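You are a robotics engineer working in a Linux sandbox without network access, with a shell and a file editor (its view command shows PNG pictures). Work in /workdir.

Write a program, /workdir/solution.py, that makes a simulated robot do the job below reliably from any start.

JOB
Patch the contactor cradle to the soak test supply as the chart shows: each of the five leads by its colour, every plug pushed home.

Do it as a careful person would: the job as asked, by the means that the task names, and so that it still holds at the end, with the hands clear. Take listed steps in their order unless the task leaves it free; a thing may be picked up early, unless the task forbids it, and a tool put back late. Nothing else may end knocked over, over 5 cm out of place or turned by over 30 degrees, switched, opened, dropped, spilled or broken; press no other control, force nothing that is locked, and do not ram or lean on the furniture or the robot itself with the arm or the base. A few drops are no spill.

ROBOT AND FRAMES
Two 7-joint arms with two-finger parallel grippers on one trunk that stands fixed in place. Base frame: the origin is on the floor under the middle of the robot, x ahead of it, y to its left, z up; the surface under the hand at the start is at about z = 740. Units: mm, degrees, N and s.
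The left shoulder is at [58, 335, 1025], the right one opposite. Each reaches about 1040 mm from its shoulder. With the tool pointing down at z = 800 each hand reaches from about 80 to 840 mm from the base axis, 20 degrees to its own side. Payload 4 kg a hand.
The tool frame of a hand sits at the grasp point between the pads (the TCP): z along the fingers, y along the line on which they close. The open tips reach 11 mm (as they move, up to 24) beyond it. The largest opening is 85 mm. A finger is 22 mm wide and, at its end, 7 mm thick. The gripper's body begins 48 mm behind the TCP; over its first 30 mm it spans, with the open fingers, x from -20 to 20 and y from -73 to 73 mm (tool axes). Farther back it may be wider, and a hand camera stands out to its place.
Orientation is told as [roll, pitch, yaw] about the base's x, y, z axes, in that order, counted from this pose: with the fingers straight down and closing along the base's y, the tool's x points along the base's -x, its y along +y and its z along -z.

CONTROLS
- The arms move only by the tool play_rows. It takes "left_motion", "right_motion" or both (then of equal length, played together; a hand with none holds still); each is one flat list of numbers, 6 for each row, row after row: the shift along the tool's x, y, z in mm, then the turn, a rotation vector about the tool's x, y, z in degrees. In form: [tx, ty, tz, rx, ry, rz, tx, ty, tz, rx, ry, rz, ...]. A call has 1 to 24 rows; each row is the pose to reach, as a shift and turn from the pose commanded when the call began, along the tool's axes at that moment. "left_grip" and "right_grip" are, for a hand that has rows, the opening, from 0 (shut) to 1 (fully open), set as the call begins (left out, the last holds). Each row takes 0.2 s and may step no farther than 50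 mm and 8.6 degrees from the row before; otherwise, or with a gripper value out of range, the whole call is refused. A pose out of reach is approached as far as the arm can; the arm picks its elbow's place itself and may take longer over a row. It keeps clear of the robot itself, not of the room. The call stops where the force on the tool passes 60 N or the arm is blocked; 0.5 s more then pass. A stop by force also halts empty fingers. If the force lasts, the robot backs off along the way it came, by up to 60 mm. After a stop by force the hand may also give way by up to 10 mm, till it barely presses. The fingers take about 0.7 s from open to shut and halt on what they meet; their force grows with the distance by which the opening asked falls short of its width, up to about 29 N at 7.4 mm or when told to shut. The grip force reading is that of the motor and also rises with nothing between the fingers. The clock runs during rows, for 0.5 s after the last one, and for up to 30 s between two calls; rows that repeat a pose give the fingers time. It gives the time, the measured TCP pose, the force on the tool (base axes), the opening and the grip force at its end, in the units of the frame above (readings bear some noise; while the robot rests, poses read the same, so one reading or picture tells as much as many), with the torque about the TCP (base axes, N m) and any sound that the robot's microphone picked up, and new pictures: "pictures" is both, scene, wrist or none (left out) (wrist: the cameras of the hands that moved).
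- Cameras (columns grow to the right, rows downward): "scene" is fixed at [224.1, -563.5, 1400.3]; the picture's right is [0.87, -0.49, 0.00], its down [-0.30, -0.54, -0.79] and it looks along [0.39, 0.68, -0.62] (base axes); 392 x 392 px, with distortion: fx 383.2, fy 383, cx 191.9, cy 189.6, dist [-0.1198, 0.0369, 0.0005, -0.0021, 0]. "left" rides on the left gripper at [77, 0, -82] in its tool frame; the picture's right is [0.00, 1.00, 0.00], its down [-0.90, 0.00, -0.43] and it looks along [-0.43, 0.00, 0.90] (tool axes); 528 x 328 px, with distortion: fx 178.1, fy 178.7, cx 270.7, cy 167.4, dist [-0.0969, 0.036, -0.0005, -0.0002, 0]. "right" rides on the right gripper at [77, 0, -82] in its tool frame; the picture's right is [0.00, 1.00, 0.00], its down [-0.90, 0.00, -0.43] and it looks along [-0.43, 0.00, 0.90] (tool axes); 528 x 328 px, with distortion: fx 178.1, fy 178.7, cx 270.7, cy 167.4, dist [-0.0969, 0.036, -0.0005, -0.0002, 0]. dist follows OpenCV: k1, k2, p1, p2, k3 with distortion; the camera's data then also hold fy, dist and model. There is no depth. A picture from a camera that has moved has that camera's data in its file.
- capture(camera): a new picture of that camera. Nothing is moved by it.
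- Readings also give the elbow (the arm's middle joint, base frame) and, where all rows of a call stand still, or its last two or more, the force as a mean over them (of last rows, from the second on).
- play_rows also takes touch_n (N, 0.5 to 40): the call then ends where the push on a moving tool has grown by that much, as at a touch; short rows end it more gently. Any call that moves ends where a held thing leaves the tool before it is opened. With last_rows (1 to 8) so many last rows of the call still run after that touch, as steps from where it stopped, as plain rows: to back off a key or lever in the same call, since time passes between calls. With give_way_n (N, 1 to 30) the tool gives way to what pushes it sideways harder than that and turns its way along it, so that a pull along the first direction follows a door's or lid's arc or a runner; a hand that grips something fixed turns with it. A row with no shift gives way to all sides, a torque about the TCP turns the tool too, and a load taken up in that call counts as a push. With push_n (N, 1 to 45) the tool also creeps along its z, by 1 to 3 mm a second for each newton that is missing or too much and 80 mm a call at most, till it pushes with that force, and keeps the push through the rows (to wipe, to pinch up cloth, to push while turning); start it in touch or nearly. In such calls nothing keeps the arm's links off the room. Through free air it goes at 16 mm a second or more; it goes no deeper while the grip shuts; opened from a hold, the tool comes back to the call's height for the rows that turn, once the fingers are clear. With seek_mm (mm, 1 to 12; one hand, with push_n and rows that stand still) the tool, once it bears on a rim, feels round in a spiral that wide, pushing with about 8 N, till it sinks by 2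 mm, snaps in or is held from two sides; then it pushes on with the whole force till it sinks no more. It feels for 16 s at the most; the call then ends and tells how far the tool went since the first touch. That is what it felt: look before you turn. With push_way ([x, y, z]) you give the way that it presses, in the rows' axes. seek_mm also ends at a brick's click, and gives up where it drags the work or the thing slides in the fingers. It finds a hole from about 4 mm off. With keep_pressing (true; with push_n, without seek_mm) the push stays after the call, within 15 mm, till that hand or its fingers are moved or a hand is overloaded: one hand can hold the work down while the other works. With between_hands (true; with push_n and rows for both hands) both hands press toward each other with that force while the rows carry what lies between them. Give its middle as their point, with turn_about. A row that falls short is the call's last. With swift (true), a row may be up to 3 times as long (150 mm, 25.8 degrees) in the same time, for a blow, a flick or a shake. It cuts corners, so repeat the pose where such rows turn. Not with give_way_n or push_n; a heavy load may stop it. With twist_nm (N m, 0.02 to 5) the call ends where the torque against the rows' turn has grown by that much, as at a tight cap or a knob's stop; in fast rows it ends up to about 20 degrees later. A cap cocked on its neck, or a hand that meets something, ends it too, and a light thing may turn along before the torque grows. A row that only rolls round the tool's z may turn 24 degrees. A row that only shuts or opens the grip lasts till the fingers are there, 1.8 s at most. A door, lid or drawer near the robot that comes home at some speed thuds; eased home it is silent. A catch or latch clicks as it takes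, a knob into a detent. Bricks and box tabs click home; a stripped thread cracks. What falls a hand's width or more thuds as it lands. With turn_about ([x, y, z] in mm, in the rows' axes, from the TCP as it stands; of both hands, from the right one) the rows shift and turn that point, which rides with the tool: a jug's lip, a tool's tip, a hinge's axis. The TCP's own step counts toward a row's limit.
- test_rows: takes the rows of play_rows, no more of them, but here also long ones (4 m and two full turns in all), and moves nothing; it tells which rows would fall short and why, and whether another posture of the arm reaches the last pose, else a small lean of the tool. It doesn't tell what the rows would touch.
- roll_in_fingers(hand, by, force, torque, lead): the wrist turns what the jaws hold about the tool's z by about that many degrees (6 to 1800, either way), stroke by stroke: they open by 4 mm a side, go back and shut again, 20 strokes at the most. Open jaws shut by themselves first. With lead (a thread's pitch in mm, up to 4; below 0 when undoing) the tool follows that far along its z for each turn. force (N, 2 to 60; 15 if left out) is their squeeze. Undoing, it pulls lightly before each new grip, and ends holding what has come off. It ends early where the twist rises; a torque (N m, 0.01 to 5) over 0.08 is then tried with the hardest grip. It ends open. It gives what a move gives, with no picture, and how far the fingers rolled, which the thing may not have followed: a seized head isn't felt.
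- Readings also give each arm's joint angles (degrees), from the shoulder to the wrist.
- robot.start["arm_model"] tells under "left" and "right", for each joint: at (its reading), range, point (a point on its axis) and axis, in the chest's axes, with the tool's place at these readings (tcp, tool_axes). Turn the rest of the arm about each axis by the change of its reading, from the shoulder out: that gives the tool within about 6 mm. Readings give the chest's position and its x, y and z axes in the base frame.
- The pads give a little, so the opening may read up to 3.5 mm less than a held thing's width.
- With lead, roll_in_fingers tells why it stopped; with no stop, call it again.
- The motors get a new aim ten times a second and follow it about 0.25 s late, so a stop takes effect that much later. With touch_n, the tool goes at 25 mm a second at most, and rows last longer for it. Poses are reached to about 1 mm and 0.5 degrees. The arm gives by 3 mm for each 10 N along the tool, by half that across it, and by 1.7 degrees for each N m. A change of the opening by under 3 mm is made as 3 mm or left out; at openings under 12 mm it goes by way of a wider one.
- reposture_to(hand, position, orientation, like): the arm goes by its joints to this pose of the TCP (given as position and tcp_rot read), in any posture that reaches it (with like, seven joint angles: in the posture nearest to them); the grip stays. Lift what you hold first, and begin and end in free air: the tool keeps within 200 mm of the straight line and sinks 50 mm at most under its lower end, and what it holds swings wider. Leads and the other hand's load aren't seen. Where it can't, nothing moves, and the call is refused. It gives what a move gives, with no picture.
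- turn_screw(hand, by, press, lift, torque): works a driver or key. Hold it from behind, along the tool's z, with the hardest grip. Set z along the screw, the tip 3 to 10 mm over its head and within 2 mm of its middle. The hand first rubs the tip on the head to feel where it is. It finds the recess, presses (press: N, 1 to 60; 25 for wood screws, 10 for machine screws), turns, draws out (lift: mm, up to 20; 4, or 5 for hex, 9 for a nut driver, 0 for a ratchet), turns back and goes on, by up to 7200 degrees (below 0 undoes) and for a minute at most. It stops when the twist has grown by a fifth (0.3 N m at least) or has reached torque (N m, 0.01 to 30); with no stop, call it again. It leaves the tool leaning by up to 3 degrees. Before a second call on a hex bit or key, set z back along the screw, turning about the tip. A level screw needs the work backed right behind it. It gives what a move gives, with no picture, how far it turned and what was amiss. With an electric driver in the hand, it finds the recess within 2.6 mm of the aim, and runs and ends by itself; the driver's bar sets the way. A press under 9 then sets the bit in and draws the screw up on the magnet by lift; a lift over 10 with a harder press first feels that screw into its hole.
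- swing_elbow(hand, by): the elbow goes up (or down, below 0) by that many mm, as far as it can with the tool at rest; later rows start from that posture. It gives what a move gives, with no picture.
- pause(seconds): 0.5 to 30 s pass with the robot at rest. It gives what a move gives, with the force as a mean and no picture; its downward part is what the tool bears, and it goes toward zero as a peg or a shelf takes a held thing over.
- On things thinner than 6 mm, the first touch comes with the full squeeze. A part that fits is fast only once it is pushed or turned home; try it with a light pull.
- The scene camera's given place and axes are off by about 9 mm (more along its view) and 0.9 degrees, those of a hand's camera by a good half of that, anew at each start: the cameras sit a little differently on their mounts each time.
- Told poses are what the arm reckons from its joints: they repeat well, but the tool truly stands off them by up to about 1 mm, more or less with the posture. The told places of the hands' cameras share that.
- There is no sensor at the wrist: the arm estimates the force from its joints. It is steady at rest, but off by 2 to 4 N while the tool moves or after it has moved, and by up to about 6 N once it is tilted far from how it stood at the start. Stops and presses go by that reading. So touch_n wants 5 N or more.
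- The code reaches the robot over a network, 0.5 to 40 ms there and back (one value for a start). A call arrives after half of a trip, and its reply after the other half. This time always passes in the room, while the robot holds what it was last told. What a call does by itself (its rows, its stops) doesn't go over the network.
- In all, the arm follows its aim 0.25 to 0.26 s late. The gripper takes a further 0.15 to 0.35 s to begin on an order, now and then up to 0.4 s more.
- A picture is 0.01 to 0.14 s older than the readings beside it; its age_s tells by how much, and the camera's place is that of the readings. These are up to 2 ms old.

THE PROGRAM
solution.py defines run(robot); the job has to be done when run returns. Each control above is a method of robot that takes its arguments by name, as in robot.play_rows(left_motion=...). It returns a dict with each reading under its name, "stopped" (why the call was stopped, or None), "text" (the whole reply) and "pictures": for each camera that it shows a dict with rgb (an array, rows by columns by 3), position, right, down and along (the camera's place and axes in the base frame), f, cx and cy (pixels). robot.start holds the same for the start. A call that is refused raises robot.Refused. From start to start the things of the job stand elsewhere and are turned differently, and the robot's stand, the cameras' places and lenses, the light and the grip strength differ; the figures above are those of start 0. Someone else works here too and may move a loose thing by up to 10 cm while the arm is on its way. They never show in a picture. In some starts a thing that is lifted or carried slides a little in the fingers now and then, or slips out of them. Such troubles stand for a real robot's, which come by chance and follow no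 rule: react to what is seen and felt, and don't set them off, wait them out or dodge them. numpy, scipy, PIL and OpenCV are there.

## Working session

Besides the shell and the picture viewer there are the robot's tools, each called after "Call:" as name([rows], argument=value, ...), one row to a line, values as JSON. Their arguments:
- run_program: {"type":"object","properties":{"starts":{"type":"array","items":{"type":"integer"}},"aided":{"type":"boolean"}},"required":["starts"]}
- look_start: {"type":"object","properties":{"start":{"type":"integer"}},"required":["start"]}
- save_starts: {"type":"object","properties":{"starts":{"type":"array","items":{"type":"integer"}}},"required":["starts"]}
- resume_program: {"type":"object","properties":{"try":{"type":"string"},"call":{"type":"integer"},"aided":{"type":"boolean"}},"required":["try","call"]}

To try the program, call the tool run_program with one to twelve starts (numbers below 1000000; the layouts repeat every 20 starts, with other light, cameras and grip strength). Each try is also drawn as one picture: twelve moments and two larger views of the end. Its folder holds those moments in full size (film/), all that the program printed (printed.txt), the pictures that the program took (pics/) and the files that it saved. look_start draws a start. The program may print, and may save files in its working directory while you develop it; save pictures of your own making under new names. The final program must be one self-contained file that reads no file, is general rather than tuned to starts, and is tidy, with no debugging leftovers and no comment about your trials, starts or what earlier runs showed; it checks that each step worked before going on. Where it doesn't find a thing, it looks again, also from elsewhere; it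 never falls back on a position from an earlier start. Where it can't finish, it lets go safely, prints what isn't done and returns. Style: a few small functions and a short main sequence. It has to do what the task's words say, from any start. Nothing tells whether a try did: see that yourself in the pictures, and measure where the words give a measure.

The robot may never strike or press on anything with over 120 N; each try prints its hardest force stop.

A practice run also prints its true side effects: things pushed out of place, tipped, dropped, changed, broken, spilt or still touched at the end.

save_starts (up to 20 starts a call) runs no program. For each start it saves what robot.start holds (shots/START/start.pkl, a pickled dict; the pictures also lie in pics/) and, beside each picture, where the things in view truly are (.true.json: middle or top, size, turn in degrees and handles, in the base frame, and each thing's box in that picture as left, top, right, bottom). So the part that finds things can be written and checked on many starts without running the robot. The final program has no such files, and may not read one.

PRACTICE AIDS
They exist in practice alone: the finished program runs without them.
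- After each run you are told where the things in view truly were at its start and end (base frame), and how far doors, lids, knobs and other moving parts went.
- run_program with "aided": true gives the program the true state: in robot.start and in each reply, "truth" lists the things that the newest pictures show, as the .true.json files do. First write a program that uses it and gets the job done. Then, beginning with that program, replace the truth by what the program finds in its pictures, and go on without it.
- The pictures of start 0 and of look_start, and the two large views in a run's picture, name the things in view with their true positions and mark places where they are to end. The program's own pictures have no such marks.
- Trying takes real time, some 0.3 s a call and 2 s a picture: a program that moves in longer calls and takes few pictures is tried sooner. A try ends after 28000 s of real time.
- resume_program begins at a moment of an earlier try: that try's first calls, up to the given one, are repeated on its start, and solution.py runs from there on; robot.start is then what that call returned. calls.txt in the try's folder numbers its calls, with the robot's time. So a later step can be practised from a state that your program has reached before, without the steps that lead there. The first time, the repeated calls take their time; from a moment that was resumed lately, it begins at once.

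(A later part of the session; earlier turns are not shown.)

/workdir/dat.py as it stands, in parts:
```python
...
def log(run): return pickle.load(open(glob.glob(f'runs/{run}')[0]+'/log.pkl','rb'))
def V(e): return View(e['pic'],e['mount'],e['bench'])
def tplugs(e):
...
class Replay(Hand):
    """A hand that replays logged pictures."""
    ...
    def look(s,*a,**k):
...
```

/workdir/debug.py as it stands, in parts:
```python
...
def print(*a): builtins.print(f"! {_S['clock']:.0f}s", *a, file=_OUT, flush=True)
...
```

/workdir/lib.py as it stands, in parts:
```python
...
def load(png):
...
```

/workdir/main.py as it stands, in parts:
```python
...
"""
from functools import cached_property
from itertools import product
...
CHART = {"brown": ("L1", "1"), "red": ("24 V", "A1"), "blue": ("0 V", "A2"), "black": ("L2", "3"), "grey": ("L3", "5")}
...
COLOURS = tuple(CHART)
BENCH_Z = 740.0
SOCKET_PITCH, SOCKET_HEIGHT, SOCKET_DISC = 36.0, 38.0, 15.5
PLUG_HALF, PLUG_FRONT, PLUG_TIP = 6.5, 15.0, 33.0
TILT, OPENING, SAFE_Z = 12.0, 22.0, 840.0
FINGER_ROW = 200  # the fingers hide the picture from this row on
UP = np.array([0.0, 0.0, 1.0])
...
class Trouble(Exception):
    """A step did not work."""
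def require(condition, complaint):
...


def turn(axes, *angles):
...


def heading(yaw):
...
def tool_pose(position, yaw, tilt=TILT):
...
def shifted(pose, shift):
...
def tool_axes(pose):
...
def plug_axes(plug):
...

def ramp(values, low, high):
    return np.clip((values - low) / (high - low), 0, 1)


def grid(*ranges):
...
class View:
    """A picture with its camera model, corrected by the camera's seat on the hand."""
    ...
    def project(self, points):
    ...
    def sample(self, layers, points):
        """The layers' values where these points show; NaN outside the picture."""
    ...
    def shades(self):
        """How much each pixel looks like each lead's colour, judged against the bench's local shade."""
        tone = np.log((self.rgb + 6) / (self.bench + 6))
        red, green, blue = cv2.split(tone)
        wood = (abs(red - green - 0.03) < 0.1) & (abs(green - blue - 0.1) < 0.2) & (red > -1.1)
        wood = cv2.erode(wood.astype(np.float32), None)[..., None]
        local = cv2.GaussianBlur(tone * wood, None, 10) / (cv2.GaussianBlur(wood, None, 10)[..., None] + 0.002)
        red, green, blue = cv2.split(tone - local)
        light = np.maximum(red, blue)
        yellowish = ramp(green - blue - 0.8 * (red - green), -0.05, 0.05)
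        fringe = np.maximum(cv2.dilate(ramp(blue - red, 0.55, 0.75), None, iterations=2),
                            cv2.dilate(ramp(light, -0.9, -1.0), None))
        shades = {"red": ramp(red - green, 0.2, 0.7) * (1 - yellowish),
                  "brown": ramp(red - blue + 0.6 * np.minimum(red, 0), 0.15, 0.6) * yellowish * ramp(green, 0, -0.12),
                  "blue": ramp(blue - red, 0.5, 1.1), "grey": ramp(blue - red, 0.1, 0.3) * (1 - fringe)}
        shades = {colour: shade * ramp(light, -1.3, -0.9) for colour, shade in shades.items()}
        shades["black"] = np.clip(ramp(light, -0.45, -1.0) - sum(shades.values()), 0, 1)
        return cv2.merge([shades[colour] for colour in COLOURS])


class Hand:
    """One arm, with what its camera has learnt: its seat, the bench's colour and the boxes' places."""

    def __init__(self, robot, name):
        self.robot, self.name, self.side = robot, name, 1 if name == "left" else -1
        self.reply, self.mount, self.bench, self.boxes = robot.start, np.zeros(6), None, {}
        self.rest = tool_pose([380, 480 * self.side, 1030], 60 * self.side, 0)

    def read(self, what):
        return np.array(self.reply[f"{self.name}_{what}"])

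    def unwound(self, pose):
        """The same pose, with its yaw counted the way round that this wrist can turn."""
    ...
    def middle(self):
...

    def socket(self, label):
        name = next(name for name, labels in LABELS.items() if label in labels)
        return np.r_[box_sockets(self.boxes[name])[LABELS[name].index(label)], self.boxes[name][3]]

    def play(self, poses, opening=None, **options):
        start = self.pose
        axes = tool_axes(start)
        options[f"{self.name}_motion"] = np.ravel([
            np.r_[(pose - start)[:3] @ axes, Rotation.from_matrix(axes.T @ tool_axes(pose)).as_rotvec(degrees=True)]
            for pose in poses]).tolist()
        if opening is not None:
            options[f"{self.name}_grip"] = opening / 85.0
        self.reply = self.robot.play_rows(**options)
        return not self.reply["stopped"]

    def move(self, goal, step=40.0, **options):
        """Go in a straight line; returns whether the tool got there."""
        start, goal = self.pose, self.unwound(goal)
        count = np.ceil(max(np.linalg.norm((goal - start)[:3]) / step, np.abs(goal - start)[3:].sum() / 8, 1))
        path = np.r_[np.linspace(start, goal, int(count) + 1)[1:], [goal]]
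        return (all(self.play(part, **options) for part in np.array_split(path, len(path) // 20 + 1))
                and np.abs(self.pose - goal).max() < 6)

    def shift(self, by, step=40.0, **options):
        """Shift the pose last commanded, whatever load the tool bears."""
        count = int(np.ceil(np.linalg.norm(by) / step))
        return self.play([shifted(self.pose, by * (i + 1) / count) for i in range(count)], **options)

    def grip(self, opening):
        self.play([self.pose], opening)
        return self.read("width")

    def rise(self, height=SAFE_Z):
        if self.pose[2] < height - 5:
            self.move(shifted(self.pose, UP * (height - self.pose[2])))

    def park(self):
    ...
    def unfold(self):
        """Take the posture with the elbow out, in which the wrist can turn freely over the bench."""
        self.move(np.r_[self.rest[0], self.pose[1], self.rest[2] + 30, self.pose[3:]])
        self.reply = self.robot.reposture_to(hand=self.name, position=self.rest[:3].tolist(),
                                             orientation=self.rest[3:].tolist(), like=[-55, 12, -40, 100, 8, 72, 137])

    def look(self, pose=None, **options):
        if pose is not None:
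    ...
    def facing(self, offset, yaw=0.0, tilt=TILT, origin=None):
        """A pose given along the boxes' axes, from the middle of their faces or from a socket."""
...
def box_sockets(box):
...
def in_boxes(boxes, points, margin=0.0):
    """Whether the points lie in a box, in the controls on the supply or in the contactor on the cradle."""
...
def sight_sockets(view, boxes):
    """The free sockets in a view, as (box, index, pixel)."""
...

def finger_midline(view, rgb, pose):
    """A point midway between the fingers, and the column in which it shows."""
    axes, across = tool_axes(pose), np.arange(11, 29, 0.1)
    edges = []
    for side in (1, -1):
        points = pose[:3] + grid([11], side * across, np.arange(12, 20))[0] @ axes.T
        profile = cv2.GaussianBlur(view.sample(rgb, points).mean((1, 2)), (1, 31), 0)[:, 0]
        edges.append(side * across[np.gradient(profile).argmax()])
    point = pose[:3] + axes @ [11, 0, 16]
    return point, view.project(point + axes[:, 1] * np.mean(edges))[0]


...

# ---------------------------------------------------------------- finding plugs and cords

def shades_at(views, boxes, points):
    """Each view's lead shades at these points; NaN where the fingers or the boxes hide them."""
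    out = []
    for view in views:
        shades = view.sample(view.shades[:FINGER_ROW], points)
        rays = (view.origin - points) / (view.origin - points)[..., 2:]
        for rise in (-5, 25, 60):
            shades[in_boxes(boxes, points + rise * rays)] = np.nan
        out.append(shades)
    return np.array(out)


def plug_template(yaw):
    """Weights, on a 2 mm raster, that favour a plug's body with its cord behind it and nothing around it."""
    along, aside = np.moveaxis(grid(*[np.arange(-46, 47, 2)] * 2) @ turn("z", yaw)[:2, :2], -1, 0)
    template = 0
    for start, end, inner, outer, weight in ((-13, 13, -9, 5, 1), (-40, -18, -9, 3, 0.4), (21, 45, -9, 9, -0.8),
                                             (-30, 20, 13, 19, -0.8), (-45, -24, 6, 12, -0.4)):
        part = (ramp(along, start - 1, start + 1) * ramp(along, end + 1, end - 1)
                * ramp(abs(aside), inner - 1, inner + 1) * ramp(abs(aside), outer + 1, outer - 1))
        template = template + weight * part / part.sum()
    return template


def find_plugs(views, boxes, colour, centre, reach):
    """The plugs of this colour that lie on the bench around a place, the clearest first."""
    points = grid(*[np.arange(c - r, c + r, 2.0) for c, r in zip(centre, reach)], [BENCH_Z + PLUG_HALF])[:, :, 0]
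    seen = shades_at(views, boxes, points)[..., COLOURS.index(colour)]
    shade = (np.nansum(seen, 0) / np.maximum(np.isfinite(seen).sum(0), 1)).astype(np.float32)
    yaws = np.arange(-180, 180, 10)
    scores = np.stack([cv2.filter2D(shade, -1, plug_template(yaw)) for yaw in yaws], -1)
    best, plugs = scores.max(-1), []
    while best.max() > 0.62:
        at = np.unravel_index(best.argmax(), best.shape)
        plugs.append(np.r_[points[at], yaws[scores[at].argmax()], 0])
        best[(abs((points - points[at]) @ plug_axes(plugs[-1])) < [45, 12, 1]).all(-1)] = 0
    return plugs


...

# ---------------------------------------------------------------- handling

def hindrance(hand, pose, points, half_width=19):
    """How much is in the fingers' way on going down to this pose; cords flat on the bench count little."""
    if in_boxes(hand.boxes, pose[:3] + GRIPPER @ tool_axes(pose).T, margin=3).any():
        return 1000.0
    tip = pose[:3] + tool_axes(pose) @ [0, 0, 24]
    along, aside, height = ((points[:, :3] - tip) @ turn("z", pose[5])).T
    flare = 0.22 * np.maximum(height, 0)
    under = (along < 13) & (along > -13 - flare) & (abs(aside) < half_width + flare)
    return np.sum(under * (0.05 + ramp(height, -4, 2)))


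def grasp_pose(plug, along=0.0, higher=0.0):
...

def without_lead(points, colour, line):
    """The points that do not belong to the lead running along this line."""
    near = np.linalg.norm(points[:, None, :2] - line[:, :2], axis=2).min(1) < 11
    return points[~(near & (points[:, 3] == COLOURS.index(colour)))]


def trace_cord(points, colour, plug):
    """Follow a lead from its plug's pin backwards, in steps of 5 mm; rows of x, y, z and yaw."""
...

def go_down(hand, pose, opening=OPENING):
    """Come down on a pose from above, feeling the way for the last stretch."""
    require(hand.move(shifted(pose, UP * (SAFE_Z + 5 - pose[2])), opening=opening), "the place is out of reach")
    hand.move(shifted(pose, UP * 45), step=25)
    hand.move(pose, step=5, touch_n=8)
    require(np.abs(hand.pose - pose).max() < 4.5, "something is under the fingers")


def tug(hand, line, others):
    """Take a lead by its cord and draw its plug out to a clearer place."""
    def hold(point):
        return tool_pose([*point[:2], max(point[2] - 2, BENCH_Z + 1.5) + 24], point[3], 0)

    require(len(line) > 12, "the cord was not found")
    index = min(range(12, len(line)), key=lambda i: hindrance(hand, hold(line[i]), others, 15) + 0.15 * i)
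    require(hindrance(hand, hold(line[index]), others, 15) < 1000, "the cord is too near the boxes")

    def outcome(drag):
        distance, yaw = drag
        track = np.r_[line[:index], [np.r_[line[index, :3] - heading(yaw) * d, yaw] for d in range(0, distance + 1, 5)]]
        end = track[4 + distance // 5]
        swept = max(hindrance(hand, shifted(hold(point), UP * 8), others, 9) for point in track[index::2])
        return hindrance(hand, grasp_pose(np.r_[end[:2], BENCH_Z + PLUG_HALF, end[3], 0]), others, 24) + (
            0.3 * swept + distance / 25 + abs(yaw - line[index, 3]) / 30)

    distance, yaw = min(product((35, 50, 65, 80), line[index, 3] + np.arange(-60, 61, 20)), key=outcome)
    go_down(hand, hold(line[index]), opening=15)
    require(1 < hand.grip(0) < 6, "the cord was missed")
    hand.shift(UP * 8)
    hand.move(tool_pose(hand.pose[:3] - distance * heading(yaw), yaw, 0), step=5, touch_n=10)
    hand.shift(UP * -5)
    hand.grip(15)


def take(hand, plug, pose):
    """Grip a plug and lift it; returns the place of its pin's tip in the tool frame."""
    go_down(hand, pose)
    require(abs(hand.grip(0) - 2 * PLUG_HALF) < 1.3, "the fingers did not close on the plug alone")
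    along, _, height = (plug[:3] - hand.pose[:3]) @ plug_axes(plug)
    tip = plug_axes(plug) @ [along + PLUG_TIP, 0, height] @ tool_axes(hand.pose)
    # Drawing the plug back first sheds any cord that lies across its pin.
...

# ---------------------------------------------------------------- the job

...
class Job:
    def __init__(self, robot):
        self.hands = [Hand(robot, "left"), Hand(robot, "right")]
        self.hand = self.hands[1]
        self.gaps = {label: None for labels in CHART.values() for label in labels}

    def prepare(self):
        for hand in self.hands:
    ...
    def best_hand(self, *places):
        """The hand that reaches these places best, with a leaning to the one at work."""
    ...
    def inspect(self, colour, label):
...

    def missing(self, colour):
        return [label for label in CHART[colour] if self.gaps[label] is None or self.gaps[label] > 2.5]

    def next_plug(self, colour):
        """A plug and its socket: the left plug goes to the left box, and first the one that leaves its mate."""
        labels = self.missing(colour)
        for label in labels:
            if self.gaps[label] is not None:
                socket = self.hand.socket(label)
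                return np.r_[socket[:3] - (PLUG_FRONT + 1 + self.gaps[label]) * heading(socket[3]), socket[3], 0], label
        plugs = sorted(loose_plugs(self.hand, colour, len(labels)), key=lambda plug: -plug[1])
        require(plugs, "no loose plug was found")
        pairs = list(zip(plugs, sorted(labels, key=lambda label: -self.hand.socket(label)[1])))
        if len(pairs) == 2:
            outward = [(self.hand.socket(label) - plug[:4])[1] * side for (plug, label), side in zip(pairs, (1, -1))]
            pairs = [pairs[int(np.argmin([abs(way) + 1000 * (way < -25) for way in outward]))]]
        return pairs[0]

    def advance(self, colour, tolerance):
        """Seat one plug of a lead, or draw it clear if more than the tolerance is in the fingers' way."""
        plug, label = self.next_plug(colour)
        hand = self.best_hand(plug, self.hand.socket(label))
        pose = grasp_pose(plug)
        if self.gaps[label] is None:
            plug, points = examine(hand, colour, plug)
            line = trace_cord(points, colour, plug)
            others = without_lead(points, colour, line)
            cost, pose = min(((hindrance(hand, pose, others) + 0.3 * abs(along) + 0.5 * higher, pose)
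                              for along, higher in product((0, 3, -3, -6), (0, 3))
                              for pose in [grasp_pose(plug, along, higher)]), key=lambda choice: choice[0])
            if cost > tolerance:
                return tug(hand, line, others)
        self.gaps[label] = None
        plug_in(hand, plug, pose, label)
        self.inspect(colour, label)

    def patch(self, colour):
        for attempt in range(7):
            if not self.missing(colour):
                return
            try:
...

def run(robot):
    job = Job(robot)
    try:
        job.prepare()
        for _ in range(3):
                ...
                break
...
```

View /workdir/v/a.png

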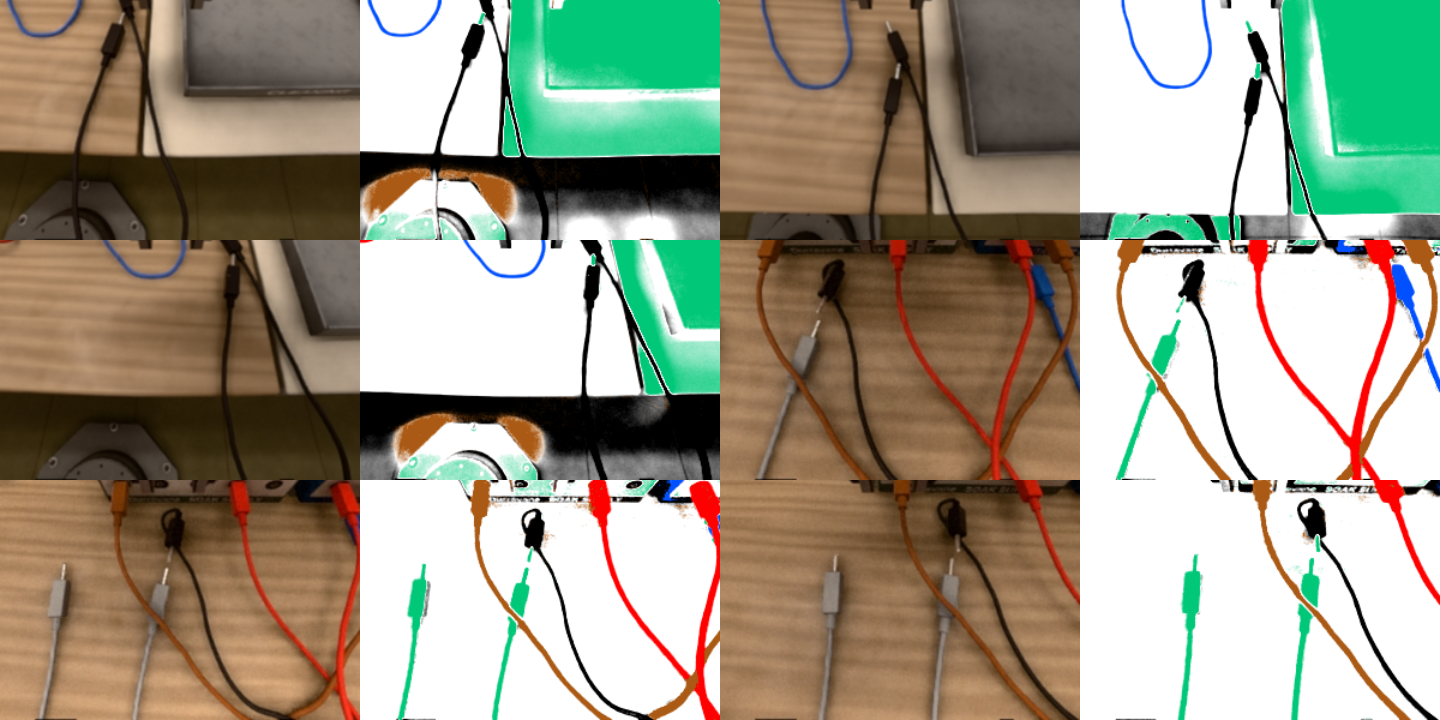

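```bash
cd /workdir && python - <<'E'
import json,glob,numpy as np,collections
np.set_printoptions(precision=0,suppress=True,linewidth=200)
D=collections.defaultdict(list)
for s in range(20):
    T={}
    for f in glob.glob(f'shots/{s}/**/*.true.json',recursive=True):
        j=json.load(open(f)); j=j if isinstance(j,list) else j.get('things',j)
        for t in j: T[(t['name'],tuple(np.round(t.get('centre',t.get('top')))))]=t
    if s==0: print([k[0] for k in T]); print(list(T.values())[0])
    sup=[t for t in T.values() if 'supply' in t['name']]; cr=[t for t in T.values() if 'cradle' in t['name']]
    if not sup or not cr: print('no boxes',s); continue
    c=lambda t:np.array(t.get('centre',t.get('top')),float)
    mid=(c(sup[0])+c(cr[0]))/2
    for t in T.values(): D[t['name']].append(np.r_[(c(t)-mid)[:2],c(t)[2],t.get('size',[0,0,0])])
for k,v in D.items():
    v=np.array(v)
    if (abs(v[:,1]).min()<480): print(k,len(v),v.min(0)[:3],v.max(0)[:3],np.median(v[:,3:],0))
E
```

```text
['brown lead', 'brown plug', 'brown plug', 'black lead', 'black plug', 'black plug', 'grey lead', 'grey plug', 'grey plug', 'red lead', 'red plug', 'red plug', 'blue lead', 'blue plug', 'blue plug', 'grease pen']
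{'name': 'brown lead', 'centre': [340.0, -3.0, 743.0], 'corners': [[255.0, -16.0, 742.0], [282.0, -53.0, 742.0], [443.0, 10.0, 746.0], [426.0, 55.0, 746.0]], 'top_z': 746.0, 'box': [136, 56, 194, 139]}
no boxes 0
no boxes 1
no boxes 2
no boxes 3
no boxes 4
no boxes 5
no boxes 6
no boxes 7
no boxes 8
no boxes 9
no boxes 10
no boxes 11
no boxes 12
no boxes 13
no boxes 14
no boxes 15
no boxes 16
no boxes 17
no boxes 18
no boxes 19
```

```bash
cd /workdir && python - <<'E'
from dat import *
import collections
for r in ('010_start0','010_start13','008_start5','008_start16'):
    L=log(r); T={}
    for e in L:
        for t in e['truth'] or []:
            if 'plug' not in t['name'] and 'lead' not in t['name']: T.setdefault(t['name'],t)
    b=[e['boxes'] for e in L if e['boxes']][8]; mid=np.mean(list(b.values()),0)
    print(r,mid.round(), '; '.join(f"{k} {(np.array(t['centre'])-mid[:3])[:2].round().astype(int).tolist()} top {t.get('top_z')}" for k,t in T.items() if abs(t['centre'][1]-mid[1])<560))
# plugs relative to pen, all layouts
for s in range(20):
    T={}
    for f in glob.glob(f'shots/{s}/**/*.true.json',recursive=True):
        j=json.load(open(f)); j=j if isinstance(j,list) else j.get('things',j)
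        for t in j: T[(t['name'],tuple(np.round(t['centre'])))]=t
    pen=[t['centre'] for t in T.values() if t['name']=='grease pen']; bl=[t['centre'] for t in T.values() if t['name']=='black plug']
    if pen and bl: print(s,pen[0][:2],(np.array(min(bl,key=lambda c:c[1]))-pen[0])[:2],end=' | ')
E
```

```text
010_start0 [591.  35. 778.   0.] black thumb nut [-151, 504] top None; cleaning caddy [-166, -405] top None; grease pen [19, -305] top None; scrap tray [-216, 375] top None; burnt coil [-96, 395] top None
010_start13 [650. -13. 778.  -0.] black thumb nut [-160, 502] top None; scrap tray [-225, 373] top None; cleaning caddy [-175, -407] top None; burnt coil [-105, 393] top None; grease pen [10, -307] top None; alcohol bottle [10, -367] top None
008_start5 [ 646. -115.  778.    0.] arc cover [-156, 555] top None; grease pen [14, -305] top None; cleaning caddy [-171, -405] top None; burnt coil [-101, 395] top None; scrap tray [-221, 375] top None; contact cleaner can [14, -437] top None
008_start16 [595.  86. 778.  -0.] black thumb nut [-155, 503] top None; grease pen [15, -306] top None; burnt coil [-100, 394] top None; cleaning caddy [-170, -406] top None; scrap tray [-220, 374] top None
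0 [610.0, -270.0] [-155.   96.] | 2 [660.0, -320.0] [-146.   69.] | 3 [610.0, -270.0] [-208.   98.] | 4 [560.0, -270.0] [-90.  91.] | 5 [660.0, -420.0] [-150.   71.] | 8 [560.0, -220.0] [-121.   92.] | 9 [610.0, -370.0] [-173.  154.] | 11 [660.0, -270.0] [-158.   62.] | 16 [610.0, -220.0] [-99.  83.] | 17 [560.0, -320.0] [-174.   86.] | 19 [560.0, -320.0] [-84.  65.] | 
```

```bash
cd /workdir && cp main.py main_v1.py && python - <<'E'
s=open('main.py').read()
def rep(a,b,cnt=1):
    global s
    assert s.count(a)>=1,a
    s=s.replace(a,b) if cnt==0 else s.replace(a,b,cnt)
def between(a,b,new):
    global s
    i=s.index(a); j=s.index(b,i); s=s[:i]+new+s[j:]

rep("from functools import cached_property","from copy import copy\nfrom functools import cached_property")
# ---- hand
rep("""        self.rest = tool_pose([380, 480 * self.side, 1030], 60 * self.side, 0)
""","""        self.aim, self.rest = self.pose, tool_pose([380, 480 * self.side, 1030], 60 * self.side, 0)
""")
between("    def play(self, poses","    def rise(",'''    def play(self, poses, opening=None, **options):
        """Play these poses as rows, counted from the pose last commanded."""
        axes = tool_axes(self.aim)
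        options[f"{self.name}_motion"] = np.ravel([
            np.r_[(pose - self.aim)[:3] @ axes, Rotation.from_matrix(axes.T @ tool_axes(pose)).as_rotvec(degrees=True)]
            for pose in poses]).tolist()
        if opening is not None:
            options[f"{self.name}_grip"] = opening / 85.0
        self.reply = self.robot.play_rows(**options)
        self.aim = self.pose if self.reply["stopped"] else poses[-1]

    def move(self, goal, step=40.0, **options):
        """Go in a straight line; returns whether the tool got there."""
        goal = self.unwound(goal)
        count = np.ceil(max(np.linalg.norm((goal - self.aim)[:3]) / step, np.abs(goal - self.aim)[3:].sum() / 8, 1))
        path = np.r_[np.linspace(self.aim, goal, int(count) + 1)[1:], [goal]]
        for part in np.array_split(path, len(path) // 22 + 1):
            self.play(part, **options)
            if self.reply["stopped"] or np.abs(self.pose - self.aim).max() > 6:
                self.aim = self.pose
                return False
            self.aim = self.aim + 0.25 * (self.pose - self.aim)  # keeps the reckoning from drifting
        return True

    def shift(self, by, **options):
        return self.move(shifted(self.aim, by), **options)

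    def grip(self, opening):
        self.play([self.aim], opening)
        return self.read("width")

''')
rep("""        if self.pose[2] < height - 5:
            self.move(shifted(self.pose, UP * (height - self.pose[2])))
""","""        if self.aim[2] < height - 5:
            self.shift(UP * (height - self.aim[2]))
""")
rep("""like=[-55, 12, -40, 100, 8, 72, 137])
""","""like=[-55, 12, -40, 100, 8, 72, 137])
        self.aim = self.pose
""")
rep("""        return cv2.merge([shades[colour] for colour in COLOURS])
""","""        return cv2.merge([shades[colour] for colour in COLOURS])

    def outline(self, plug, start, end, half):
        \"\"\"The corners in the picture of a square block along a plug's axis.\"\"\"
        corners = self.project(plug[:3] + list(product((start, end), (-half, half), (-half, half))) @ plug_axes(plug).T)
        return corners[cv2.convexHull(corners.astype(np.float32), returnPoints=False)[:, 0]]

    def without(self, colour, plugs):
        \"\"\"The same view with these plugs and their pins rubbed out of its shades.\"\"\"
        view, mask = copy(self), np.zeros(self.rgb.shape[:2], np.uint8)
        for plug in plugs:
            cv2.fillConvexPoly(mask, self.outline(plug, -20, PLUG_TIP, PLUG_HALF + 2).round().astype(np.int32), 1)
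        view.shades = self.shades * (1 - mask[..., None] * np.isin(COLOURS, (colour, "grey"))).astype(np.float32)
        return view
""")
# ---- survey
between("def finger_midline","# ---------------------------------------------------------------- finding plugs",'''def finger_offset(view, rgb, pose):
    """How far beside the tool's axis the middle between the fingers shows."""
    across, edges = np.arange(12, 24.5, 0.1), []
    for side in (1, -1):
        points = pose[:3] + grid([11], side * across, np.arange(12, 20))[0] @ tool_axes(pose).T
        profile = cv2.GaussianBlur(view.sample(rgb, points).mean((1, 2)), (1, 31), 0)[:, 0]
        edges.append(side * across[np.gradient(profile).argmax()])
    return np.mean(edges)


def fit_boxes(sights, boxes):
    """The camera's seat and the boxes' places that explain the sightings of the sockets best."""
    def unpack(values):
        return values[:6], dict(zip(boxes, values[6:].reshape(-1, 4)))

    def errors(values):
        mount, guess = unpack(values)
        out = [mount / [30, 30, 30, 3, 3, 3], [box[2] - BENCH_Z - SOCKET_HEIGHT for box in guess.values()]]
        for picture, seen in sights:
            view = View(picture, mount)
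            out += [view.project(box_sockets(guess[name])[index]) - pixel for name, index, pixel in seen]
        return np.concatenate(out)

    require(all(sum(sight[0] == name for _, seen in sights for sight in seen) >= 6 for name in boxes),
            "too few sockets could be measured")
    return unpack(least_squares(errors, np.r_[np.zeros(6), np.ravel(list(boxes.values()))], loss="soft_l1").x)


def survey(hand, boxes):
    """Note the bench's colour, and measure the boxes and the camera's seat against this hand's fingers."""
    hand.boxes = boxes
    views = [hand.look(hand.facing([-170, hand.side * aside, 90], tilt=0), opening=OPENING) for aside in (85, 60, 35)]
    bench = hand.middle[:3] + grid(np.arange(-260, -130, 4), np.arange(-100, 100, 4), [-SOCKET_HEIGHT])
    hand.bench = np.nanmedian([view.sample(view.rgb, bench) for view in views], axis=(0, 1, 2, 3))
    pose, sights = hand.pose, []
    for back, aside, height, yaw, tilt in ((110, 90, 75, -30, 12), (100, 60, 45, 0, 25), (90, 0, 90, 0, 0),
                                           (100, -60, 45, 0, 25), (110, -90, 75, 30, 12), (80, 0, 62, 0, 12)):
        view = hand.look(hand.facing([-back, hand.side * aside, height], hand.side * yaw, tilt), opening=85)
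        sights.append((view.picture, sight_sockets(view, boxes)))
    mount, boxes = fit_boxes(sights, boxes)
    offset = finger_offset(View(views[-1].picture, mount), np.max([view.rgb for view in views], axis=0), pose)
    hand.mount = mount - [offset, 0, 0, 0, 0, 0]
    hand.boxes = {name: shifted(box, -offset * heading(box[3] + 90)) for name, box in boxes.items()}


''')
between("def shades_at","def plug_template",'''def shades_at(views, hand, points):
    """Each view's lead shades at these points; NaN where the fingers or the boxes hide them."""
    out = []
    for view in views:
        shades = view.sample(view.shades[:FINGER_ROW], points)
        rays = (view.origin - points) / (view.origin - points)[..., 2:]
        for rise in (-5, 25, 60):
            shades[in_boxes(hand.boxes, points + rise * rays)] = np.nan
        shades[hand.place(points)[..., 1] < SIDE_TABLE, COLOURS.index("grey")] = 0
        out.append(shades)
    return np.array(out)


''')
rep('''    def socket(self, label):''','''    def place(self, points):
        """Points told along the boxes' axes, from the middle of their faces."""
        return (points[..., :3] - self.middle[:3]) @ turn("z", self.middle[3])

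    def socket(self, label):''')
rep("TILT, OPENING, SAFE_Z =","SIDE_TABLE = -225.0  # this far right of the boxes' middle the wood gives way to a grey top\nTILT, OPENING, SAFE_Z =")
between("def find_plugs","# ---------------------------------------------------------------- handling",'''def find_plugs(views, hand, colour, centre, reach):
    """What looks like plugs of this colour on the bench around a place, as (score, plug), the clearest first."""
    points = grid(*[np.arange(c - r, c + r, 2.0) for c, r in zip(centre, reach)], [BENCH_Z + PLUG_HALF])[:, :, 0]
    seen = shades_at(views, hand, points)[..., COLOURS.index(colour)]
    shade = (np.nansum(seen, 0) / np.maximum(np.isfinite(seen).sum(0), 1)).astype(np.float32)
    yaws = np.arange(-180, 180, 10)
    scores = np.stack([cv2.filter2D(shade, -1, plug_template(yaw)) for yaw in yaws], -1)
    best, found = scores.max(-1), []
    while best.max() > 0.45:
        at = np.unravel_index(best.argmax(), best.shape)
        plug = np.r_[points[at], yaws[scores[at].argmax()], 0]
        found.append((best[at], plug))
        best[(abs((points - points[at]) @ plug_axes(plug)) < [35, 11, 1]).all(-1)] = 0
    return found


def block_cover(view, pixels, plug, start, end, half):
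    """How much a square block along the plug's axis covers each pixel."""
    outline = view.outline(plug, start, end, half)
    edges = np.roll(outline, -1, 0) - outline
    normals = np.c_[edges[:, 1], -edges[:, 0]] / np.linalg.norm(edges, axis=1)[:, None]
    return ramp((pixels @ normals.T - (outline * normals).sum(1)).max(1), 1.2, -1.2)


def fit_plug(views, colour, guess, spread, span=(-38, 38)):
    """Match a plug's outline to the views; returns it with its misfit. The rows of spread are its ways to move."""
    patches, area = [], 1.0
    for view in views:
        pixels = grid(np.arange(view.rgb.shape[1]), np.arange(FINGER_ROW)).reshape(-1, 2)
        pixels = pixels[block_cover(view, pixels, guess, *span, 11) > 0]
        shades = dict(zip(COLOURS, view.shades[pixels[:, 1], pixels[:, 0]].T))
        clear = np.maximum(1 - sum(shade for name, shade in shades.items() if name not in (colour, "grey")), 0)
        patches.append((view, pixels, shades[colour], shades["grey"], clear))
        area += clear @ block_cover(view, pixels, guess, -PLUG_FRONT, PLUG_FRONT, PLUG_HALF)

    def errors(values):
        plug, out = guess + values @ spread, [values]
        for view, pixels, own, metal, clear in patches:
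            body = np.max([block_cover(view, pixels, plug, *block) for block in PLUG_BLOCKS], axis=0)
            pin = block_cover(view, pixels, plug, PLUG_FRONT, PLUG_TIP, 1.5) * (1 - body)
            out += [clear * (body + pin - own)] if colour == "grey" else [clear * (1 - metal) * (body - own),
                                                                          clear * (pin - metal)]
        return np.concatenate(out)

    fit = least_squares(errors, np.zeros(len(spread)), max_nfev=25)
    return guess + fit.x @ spread, 2 * fit.cost / area


def lead_points(views, hand, centre):
    """The points around a place at which all views agree on a lead, as rows of x, y, z and the colour's index."""
    heights = BENCH_Z + np.arange(-6, 54, 3)
    points = grid(np.arange(-130, 90, 2) + centre[0], np.arange(-120, 120, 2) + centre[1], heights)
    seen = shades_at(views, hand, points)
    solid = np.where(np.isfinite(seen).sum(0) > 1, np.fmin.reduce(seen), 0)
    i, j, colour = np.nonzero(solid[:, :, 2:].max(2) > 0.5)
    weight = solid[i, j, :, colour] ** 3
    return np.c_[points[i, j, 0, :2], weight @ heights / weight.sum(1), colour]


def loose_plugs(hand, colour, count, seated, doubts):
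    """Look over the bench, from more places if need be, for that many plugs; places in doubt come last."""
    found = []
    for places in (((-150, -60, 0), (-90, 90, 12)), ((-110, 200, 12), (-200, 160, 0)),
                   ((-110, -160, 12), (-220, -120, 0))):
        views = [hand.look(hand.facing([x, y, 170], tilt=tilt), opening=OPENING).without(colour, seated)
                 for x, y, tilt in places]
        for score, plug in find_plugs(views, hand, colour, hand.middle[:2] + [-150, 35], (200, 335)):
            found.append((score - 0.2 * sum(apart(plug, doubt) < 20 for doubt in doubts), plug))
        found.sort(key=lambda pair: -pair[0])
        found = [pair for i, pair in enumerate(found) if all(apart(pair[1], other) > 12 for _, other in found[:i])]
        if sum(score > 0.75 for score, _ in found) >= count:
            break
    return [plug for score, plug in found[:count] if score > 0.2]


def examine(hand, colour, place):
    """Look closely from three sides; returns the plug as it lies now, and the leads around it."""
    ahead, across, _ = hand.place(place)
    views = [hand.look(hand.facing([min(ahead + dx, -40), np.clip(across + dy, -290, 370), 55], tilt=tilt),
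                       opening=OPENING) for dx, dy, tilt in ((-25, -55, 20), (50, 0, -8), (-25, 55, 20))]
    guesses = [plug for _, plug in find_plugs(views, hand, colour, place[:2], (80, 80)) if apart(plug, place) < 22]
    require(guesses, "the plug is not where it was seen")
    plug, misfit = min((fit_plug(views, colour, guesses[0] + [0, 0, 0, way, 0], np.diag([5, 5, 2, 10, 5]))
                        for way in (0, 180)), key=lambda fit: fit[1])
    require(misfit < MISFIT, "what was seen is no plug")
    return plug, lead_points([view.without(colour, [plug]) for view in views], hand, plug)


def seated_plug(socket, gap=0.0):
    return np.r_[socket[:3] - (PLUG_FRONT + 1 + gap) * heading(socket[3]), socket[3], 0]


def seat_gap(hand, colour, label):
    """How far the plug in this socket stands out from home; None if there is no plug of this colour."""
    socket = hand.socket(label)
    views = [hand.look(hand.facing([-45, aside, 55], origin=socket, tilt=-5), opening=OPENING) for aside in (-25, 25)]
    home, way, gaps = seated_plug(socket), heading(socket[3]), np.arange(-4, 22)
    rear = home[:3] - np.outer(gaps, way)[:, None] + grid(
        np.arange(-14, -2, 2), (-4.5, 4.5), [0]).reshape(-1, 3) @ plug_axes(home).T
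    fill = np.nanmean([view.sample(view.shades, rear)[..., COLOURS.index(colour)] for view in views], axis=(0, 2))
    if fill.max() < 0.6:
        return None
    guess = seated_plug(socket, max(gaps[fill > 0.85 * fill.max()].max() - 3, 0))
    spread = np.array([np.r_[3 * way, 0, 0], np.r_[0.3 * heading(socket[3] + 90), 0, 0]])
    return (home - fit_plug(views, colour, guess, spread, span=(-26, -10))[0])[:3] @ way


''')
rep("SIDE_TABLE = -225.0","PLUG_BLOCKS = (-PLUG_FRONT, PLUG_FRONT, PLUG_HALF), (-25, -PLUG_FRONT, 3.2), (-36, -25, 1.7)  # body, sleeve, cord\nMISFIT = 0.6\nSIDE_TABLE = -225.0")
rep('''def ramp(values''','''def apart(one, other):
    return np.linalg.norm(one[:2] - other[:2])


def ramp(values''')
between("def go_down","# ---------------------------------------------------------------- the job",'''def go_down(hand, pose, opening=OPENING):
    """Come down on a pose from above, feeling the way for the last stretch."""
    require(hand.move(shifted(pose, UP * (SAFE_Z - pose[2])), opening=opening), "the place is out of reach")
    hand.move(shifted(pose, UP * 40), step=25)
    hand.move(pose, step=5, touch_n=8)
    require(np.abs(hand.pose - hand.unwound(pose)).max() < 4.5, "something is under the fingers")


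def tug(hand, line, others):
    """Take a lead by its cord and draw its plug out to a clearer place."""
    def hold(point):
        return tool_pose([*point[:2], BENCH_Z + 25.5], hand.side * ((hand.side * point[3] + 50) % 180 - 50), 0)

    require(len(line) > 12, "the cord was not found")
    index = min(range(12, len(line)), key=lambda i: hindrance(hand, hold(line[i]), others, 16) + 0.15 * i)
    pose = hold(line[index])
    require(hindrance(hand, pose, others, 16) < BLOCKED, "the cord is too near the boxes")

    def outcome(drag):
        distance, bend = drag
        yaw = line[index, 3] + bend
        track = np.r_[line[:index], [np.r_[line[index, :3] - heading(yaw) * d, yaw] for d in range(0, distance + 1, 5)]]
        end = track[4 + distance // 5]
        swept = max(hindrance(hand, shifted(hold(point), UP * 8), others, 9) for point in track[index::2])
        outside = np.maximum(abs(hand.place(track[-1])[:2] - [-140, 35]) - [130, 265], 0).sum()
        return hindrance(hand, grasp_pose(np.r_[end[:2], BENCH_Z + PLUG_HALF, end[3], 0]), others, 24) + (
            0.3 * swept + outside + distance / 25 + abs(bend) / 30)

    distance, bend = min(product((35, 50, 65, 80), range(-60, 61, 20)), key=outcome)
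    go_down(hand, pose, opening=16)
    require(0.8 < hand.grip(0) < 5, "the cord was missed")
    hand.shift(UP * 8)
    hand.move(tool_pose(hand.aim[:3] - distance * heading(line[index, 3] + bend), pose[5] + bend, 0), step=5, touch_n=9)
    hand.shift(UP * -5)
    hand.grip(16)


def holding(hand):
    return abs(hand.read("width") - 2 * PLUG_HALF) < 1.5


def grasp(hand, plug, pose):
    """Grip a plug; returns the place of its pin's tip in the tool frame."""
    go_down(hand, pose)
    hand.grip(0)
    require(holding(hand), "the fingers did not close on the plug alone")
    along, _, height = (plug[:3] - hand.pose[:3]) @ plug_axes(plug)
    return plug_axes(plug) @ [along + PLUG_TIP, 0, height] @ tool_axes(hand.pose)


def push(hand, socket, tip, first):
    """Push the held plug on till it is home or stuck; returns how deep its pin is and whether it snapped."""
    way, idle, snapped = heading(socket[3]), hand.read("force"), False
    for stride in [first] + [4] * 15:
        hand.play([shifted(hand.aim, ahead * way) for ahead in range(2, stride + 1, 2)])
        depth = (hand.pose[:3] + tool_axes(hand.pose) @ tip - socket[:3]) @ way
        limit = 9 if depth < ENTERED else 12 if snapped else 48
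        snapped = snapped or "snap" in hand.reply["text"]
        if hand.reply["stopped"] or depth > 23 or (idle - hand.read("force")) @ way > limit:
            break
    hand.play(np.linspace(hand.aim, np.r_[hand.pose[:3], hand.aim[3:]], 6)[1:])
    return depth, snapped


def insert(hand, label, tip):
    """Bring the held plug to its socket and push it in, feeling for the hole if the pin meets the rim."""
    socket = hand.socket(label)
    axes = tool_axes(hand.facing([0, 0, 0], origin=socket))

    def before(gap, aside=0.0, above=0.0):
        return shifted(hand.facing([-gap, aside, above], origin=socket), -axes @ tip)

    require(hand.move(before(50, 0, 35), step=15), "the plug could not be carried to its socket")
    hand.move(before(12, 0, 14), step=15)
    for aside, above in ((0, 0), (0, 2.7), (0, -2.7), (2.3, 1.3), (-2.3, 1.3), (2.3, -1.3), (-2.3, -1.3),
                         (0, 5.4), (0, -5.4)):
        hand.move(before(10, aside, above), step=8)
        hand.move(before(6, aside, above))
        require(holding(hand), "the plug slipped out")
        depth, _ = push(hand, socket, tip, 12)
        if depth > ENTERED:
            return
        hand.move(before(8, aside, above), step=8)
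    raise Trouble("the hole was not found")


def put_back(hand, pose):
    """Lay a held plug down where it was taken."""
    if holding(hand):
        hand.shift(-25 * heading(hand.aim[5]), step=10)
        hand.rise()
        pose = shifted(pose, -20 * heading(pose[5]))
        if hand.move(shifted(pose, UP * (SAFE_Z - pose[2])), step=15):
            hand.move(shifted(pose, UP * 45), step=15)
        hand.shift(UP * (pose[2] + 2 - hand.aim[2]), step=5, touch_n=6)


def let_go(hand):
    hand.grip(OPENING)
    hand.shift(40 * UP - 8 * heading(hand.aim[5]), step=15)


def plug_in(hand, plug, pose, label):
    tip = grasp(hand, plug, pose)
    hand.shift(3 * UP - 35 * heading(plug[3]), step=10)  # sheds any cord that lies across the pin
    hand.rise()
    try:
        insert(hand, label, tip)
    except Trouble:
        put_back(hand, pose)
        raise
    let_go(hand)


def press_home(hand, label, gap):
    plug = seated_plug(hand.socket(label), gap)
    push(hand, hand.socket(label), grasp(hand, plug, grasp_pose(plug, -3)), 4)
    let_go(hand)


''')
rep("MISFIT = 0.6\n","MISFIT = 0.6  # the worst match of outlines that still counts as a plug\nENTERED, HOME = 5.5, 3.0  # a pin this deep is in its hole; a plug that shows no wider gap is home\nBLOCKED = 1000.0\n")
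rep("        return 1000.0\n","        return BLOCKED\n")
between("    def missing(self, colour)","def run(robot)",'''    def missing(self, colour):
        return [label for label in CHART[colour] if self.gaps[label] is None or self.gaps[label] > HOME]

    def next_plug(self, colour):
        """A plug and its socket: the left plug goes to the left box, and first the one that leaves its mate."""
        labels = sorted(self.missing(colour), key=lambda label: -self.hand.socket(label)[1])
        seated = [seated_plug(self.hand.socket(label)) for label in CHART[colour] if label not in labels]
        plugs = sorted(loose_plugs(self.hand, colour, len(labels), seated, self.doubts), key=lambda plug: -plug[1])
        require(plugs, "no loose plug was found")
        pairs = list(zip(plugs, labels))
        outward = [(self.hand.socket(label) - plug[:4])[1] * side for (plug, label), side in zip(pairs, (1, -1))]
        return pairs[np.argmin([abs(way) + BLOCKED * (way < -25) for way in outward])]

    def advance(self, colour):
        """Seat one plug of a lead, or draw it clear if more than the tolerance is in the fingers' way."""
        for label in self.missing(colour):
            if self.gaps[label] is not None:
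                gap, self.gaps[label] = self.gaps[label], None
                press_home(self.best_hand(self.hand.socket(label)), label, gap)
                return self.inspect(colour, label)
        place, label = self.next_plug(colour)
        hand = self.best_hand(place, self.hand.socket(label))
        self.doubts.append(place)
        plug, points = examine(hand, colour, place)
        self.doubts.pop()
        line = trace_cord(points, colour, plug)
        others = without_lead(points, colour, line)
        cost, pose = best_grasp(hand, plug, others)
        if cost > self.tolerance:
            self.tolerance = max(self.tolerance, 6) + 8
            return tug(hand, line, others)
        self.tolerance -= 9
        plug_in(hand, plug, pose, label)
        self.tolerance = TOLERANCE
        self.inspect(colour, label)

    def patch(self, colour):
        self.doubts, self.tolerance = [], TOLERANCE
        for _ in range(10):
            if not self.missing(colour):
                return
            try:
                self.advance(colour)
            except Trouble as trouble:
                print(f"{colour} lead: {trouble}")
                self.hand.grip(OPENING)
            self.hand.rise()


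''')
rep("BLOCKED = 1000.0\n","TOLERANCE, BLOCKED = 14.0, 1000.0  # of hindrance in the fingers' way\n")
rep("""for labels in CHART.values() for label in labels}
""","""for labels in CHART.values() for label in labels}
        self.doubts, self.tolerance = [], TOLERANCE
""")
rep('''def without_lead(''','''def best_grasp(hand, plug, others):
    """The least hindered way to grip a plug, as (hindrance, pose)."""
    return min(((hindrance(hand, pose, others) + 0.3 * abs(along) + 0.5 * higher, pose)
                for along, higher in product((0, 3, -3, -6), (0, 3)) for pose in [grasp_pose(plug, along, higher)]),
               key=lambda choice: choice[0])


def without_lead(''')
open('main.py','w').write(s)
E
python - <<'E'
import sys; sys.path.insert(0,'/workdir')
import os; os.chdir('/workdir')
from dat import *
import re,time
for run in ('010_start0','010_start13'):
    L=log(run); seen=[]
    # survey replay
    for i0 in [i for i,e in enumerate(L) if e['tag']=='survey' and (L[i-1]['tag']!='survey' or L[i-1]['hand']!=e['hand'])]:
        h=Replay(L,i0); h.mount=np.zeros(6); 
        class R(Replay):
            @property
            def pose(s): return s.e['pose']
        survey(h,L[i0]['boxes']); print(run,h.name,h.mount,list(h.boxes.values()))
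    for l in open(f'runs/{run}/log.txt'):
        m=re.match(r'E (\w+) . pic (\d+) call \d+ \[([^\]]*)\]',l)
        if not m: continue
        c,i,p=m.group(1),int(m.group(2)),np.array(m.group(3).split(),float)
        if any(apart(p,q)<3 for q in seen): continue
        seen.append(p); h=Replay(L,i); vs=[V(e) for e in L[i:i+3]]
        g=[q for q in find_plugs(vs,h,c,p[:2],(80,80)) if apart(q[1],p)<22]
        if not g: print(c,i,'none'); continue
        f=[fit_plug(vs,c,g[0][1]+[0,0,0,w,0],np.diag([5,5,2,10,5])) for w in (0,180)]
        b=min(f,key=lambda x:x[1])[0]
        t=min([t for t in tplugs(L[i+2]) if t[0]==c] or [(c,np.zeros(3),0,0)],key=lambda t:apart(t[1],b))
        print(c[:3],i,f'{g[0][0]:.2f} {f[0][1]:.2f} {f[1][1]:.2f} dz {t[1][2]-b[2]:.1f} z {t[1][2]:.0f} pitch {b[4]:.0f}/{t[3]:.0f}',end=' | ')
    print()
E
```

```text
010_start0 right [-1.09  0.98 -2.19 -0.15 -0.08  0.38] [array([593.92, -70.6 , 778.09,  -0.05]), array([594.27, 139.65, 778.03,  -0.03])]
010_start0 left [ 6.36  4.91  8.04  0.15  0.03 -0.03] [array([595.83, -69.03, 778.15,   0.22]), array([595.32, 141.08, 777.98,   0.2 ])]
bro 21 1.30 0.10 0.46 dz 0.5 z 746 pitch 2/0 | bro 29 1.29 0.16 0.50 dz 1.1 z 746 pitch -0/0 | red 37 1.32 0.09 0.43 dz 0.4 z 746 pitch 0/0 | red 45 1.15 0.23 0.59 dz 1.2 z 747 pitch 0/-1 | red 60 1.31 0.32 0.69 dz -0.6 z 746 pitch -1/0 | blu 68 1.26 0.11 0.45 dz 0.3 z 746 pitch 0/0 | bla 106 1.12 0.18 0.51 dz 0.4 z 746 pitch 2/0 | bla 114 1.17 0.15 0.50 dz 1.2 z 746 pitch 2/0 | bla 122 1.29 0.35 0.54 dz 0.8 z 746 pitch -0/0 | bla 127 1.26 0.26 0.53 dz 3.0 z 750 pitch -11/-11 | bla 132 1.04 0.28 0.50 dz 1.8 z 749 pitch -8/-8 | gre 148 1.28 0.16 0.23 dz -0.4 z 746 pitch -4/0 | gre 153 1.29 0.11 0.19 dz -0.3 z 746 pitch -2/0 | gre 158 1.29 0.12 0.20 dz -0.6 z 746 pitch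 -1/0 | gre 164 1.29 0.12 0.19 dz 0.0 z 749 pitch -4/0 | bro 204 1.25 0.18 0.51 dz 2.0 z 748 pitch -6/-6 | bla 247 0.99 0.58 0.77 dz 1.6 z 751 pitch 3/-3 | bla 252 1.19 0.17 0.47 dz 2.0 z 749 pitch -0/-1 | bla 258 0.68 0.71 0.82 dz 11.0 z 748 pitch -9/-6 | gre 283 1.27 0.13 0.20 dz 0.1 z 749 pitch -1/0 | gre 288 1.24 0.12 0.18 dz 1.0 z 749 pitch -3/0 | gre 293 1.30 0.10 0.17 dz 0.2 z 749 pitch -3/0 | gre 298 1.27 0.09 0.17 dz -0.1 z 749 pitch -4/-2 | gre 308 1.28 0.10 0.18 dz 0.4 z 750 pitch -4/-3 | gre 408 1.28 0.10 0.19 dz 0.1 z 750 pitch -4/-3 | gre 428 1.28 0.10 0.19 dz 0.2 z 750 pitch -5/-4 | gre 438 1.28 0.09 0.18 dz 0.5 z 750 pitch -5/-4 | 
010_start13 right [-0.83 -0.34 -0.73  0.35 -0.19 -0.27] [array([645.52,  89.76, 777.91,   0.14]), array([ 645.97, -120.36,  778.  ,    0.08])]
010_start13 left [ 0.23  1.16  1.22  0.06  0.34 -0.18] [array([645.11,  90.57, 777.82,   0.13]), array([ 645.46, -119.4 ,  778.06,    0.11])]
bro 21 1.31 0.12 0.52 dz 0.3 z 746 pitch 1/0 | bro 29 1.32 0.13 0.52 dz 0.8 z 746 pitch 2/0 | red 37 0.91 0.75 1.02 dz -1.1 z 746 pitch 0/0 | red 42 1.27 0.50 0.92 dz -0.7 z 746 pitch 3/0 | red 53 1.26 1.03 1.35 dz -0.3 z 752 pitch -9/-13 | blu 66 1.32 0.10 0.44 dz 0.2 z 746 pitch 1/0 | bla 104 0.91 0.21 0.62 dz 1.1 z 746 pitch 3/0 | bla 109 1.27 0.13 0.52 dz 1.1 z 746 pitch 2/0 | bla 114 0.97 0.74 0.46 dz 0.7 z 746 pitch 2/0 | bla 132 1.11 0.63 0.77 dz 1.7 z 752 pitch 14/12 | gre 142 1.26 0.12 0.20 dz -0.7 z 746 pitch -1/0 | grey 160 none
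gre 165 1.07 0.17 0.24 dz -1.2 z 746 pitch -1/0 | bla 234 1.28 0.18 0.44 dz 1.5 z 749 pitch 3/0 | bla 257 0.80 0.64 0.82 dz 5.1 z 751 pitch -7/10 | 
```

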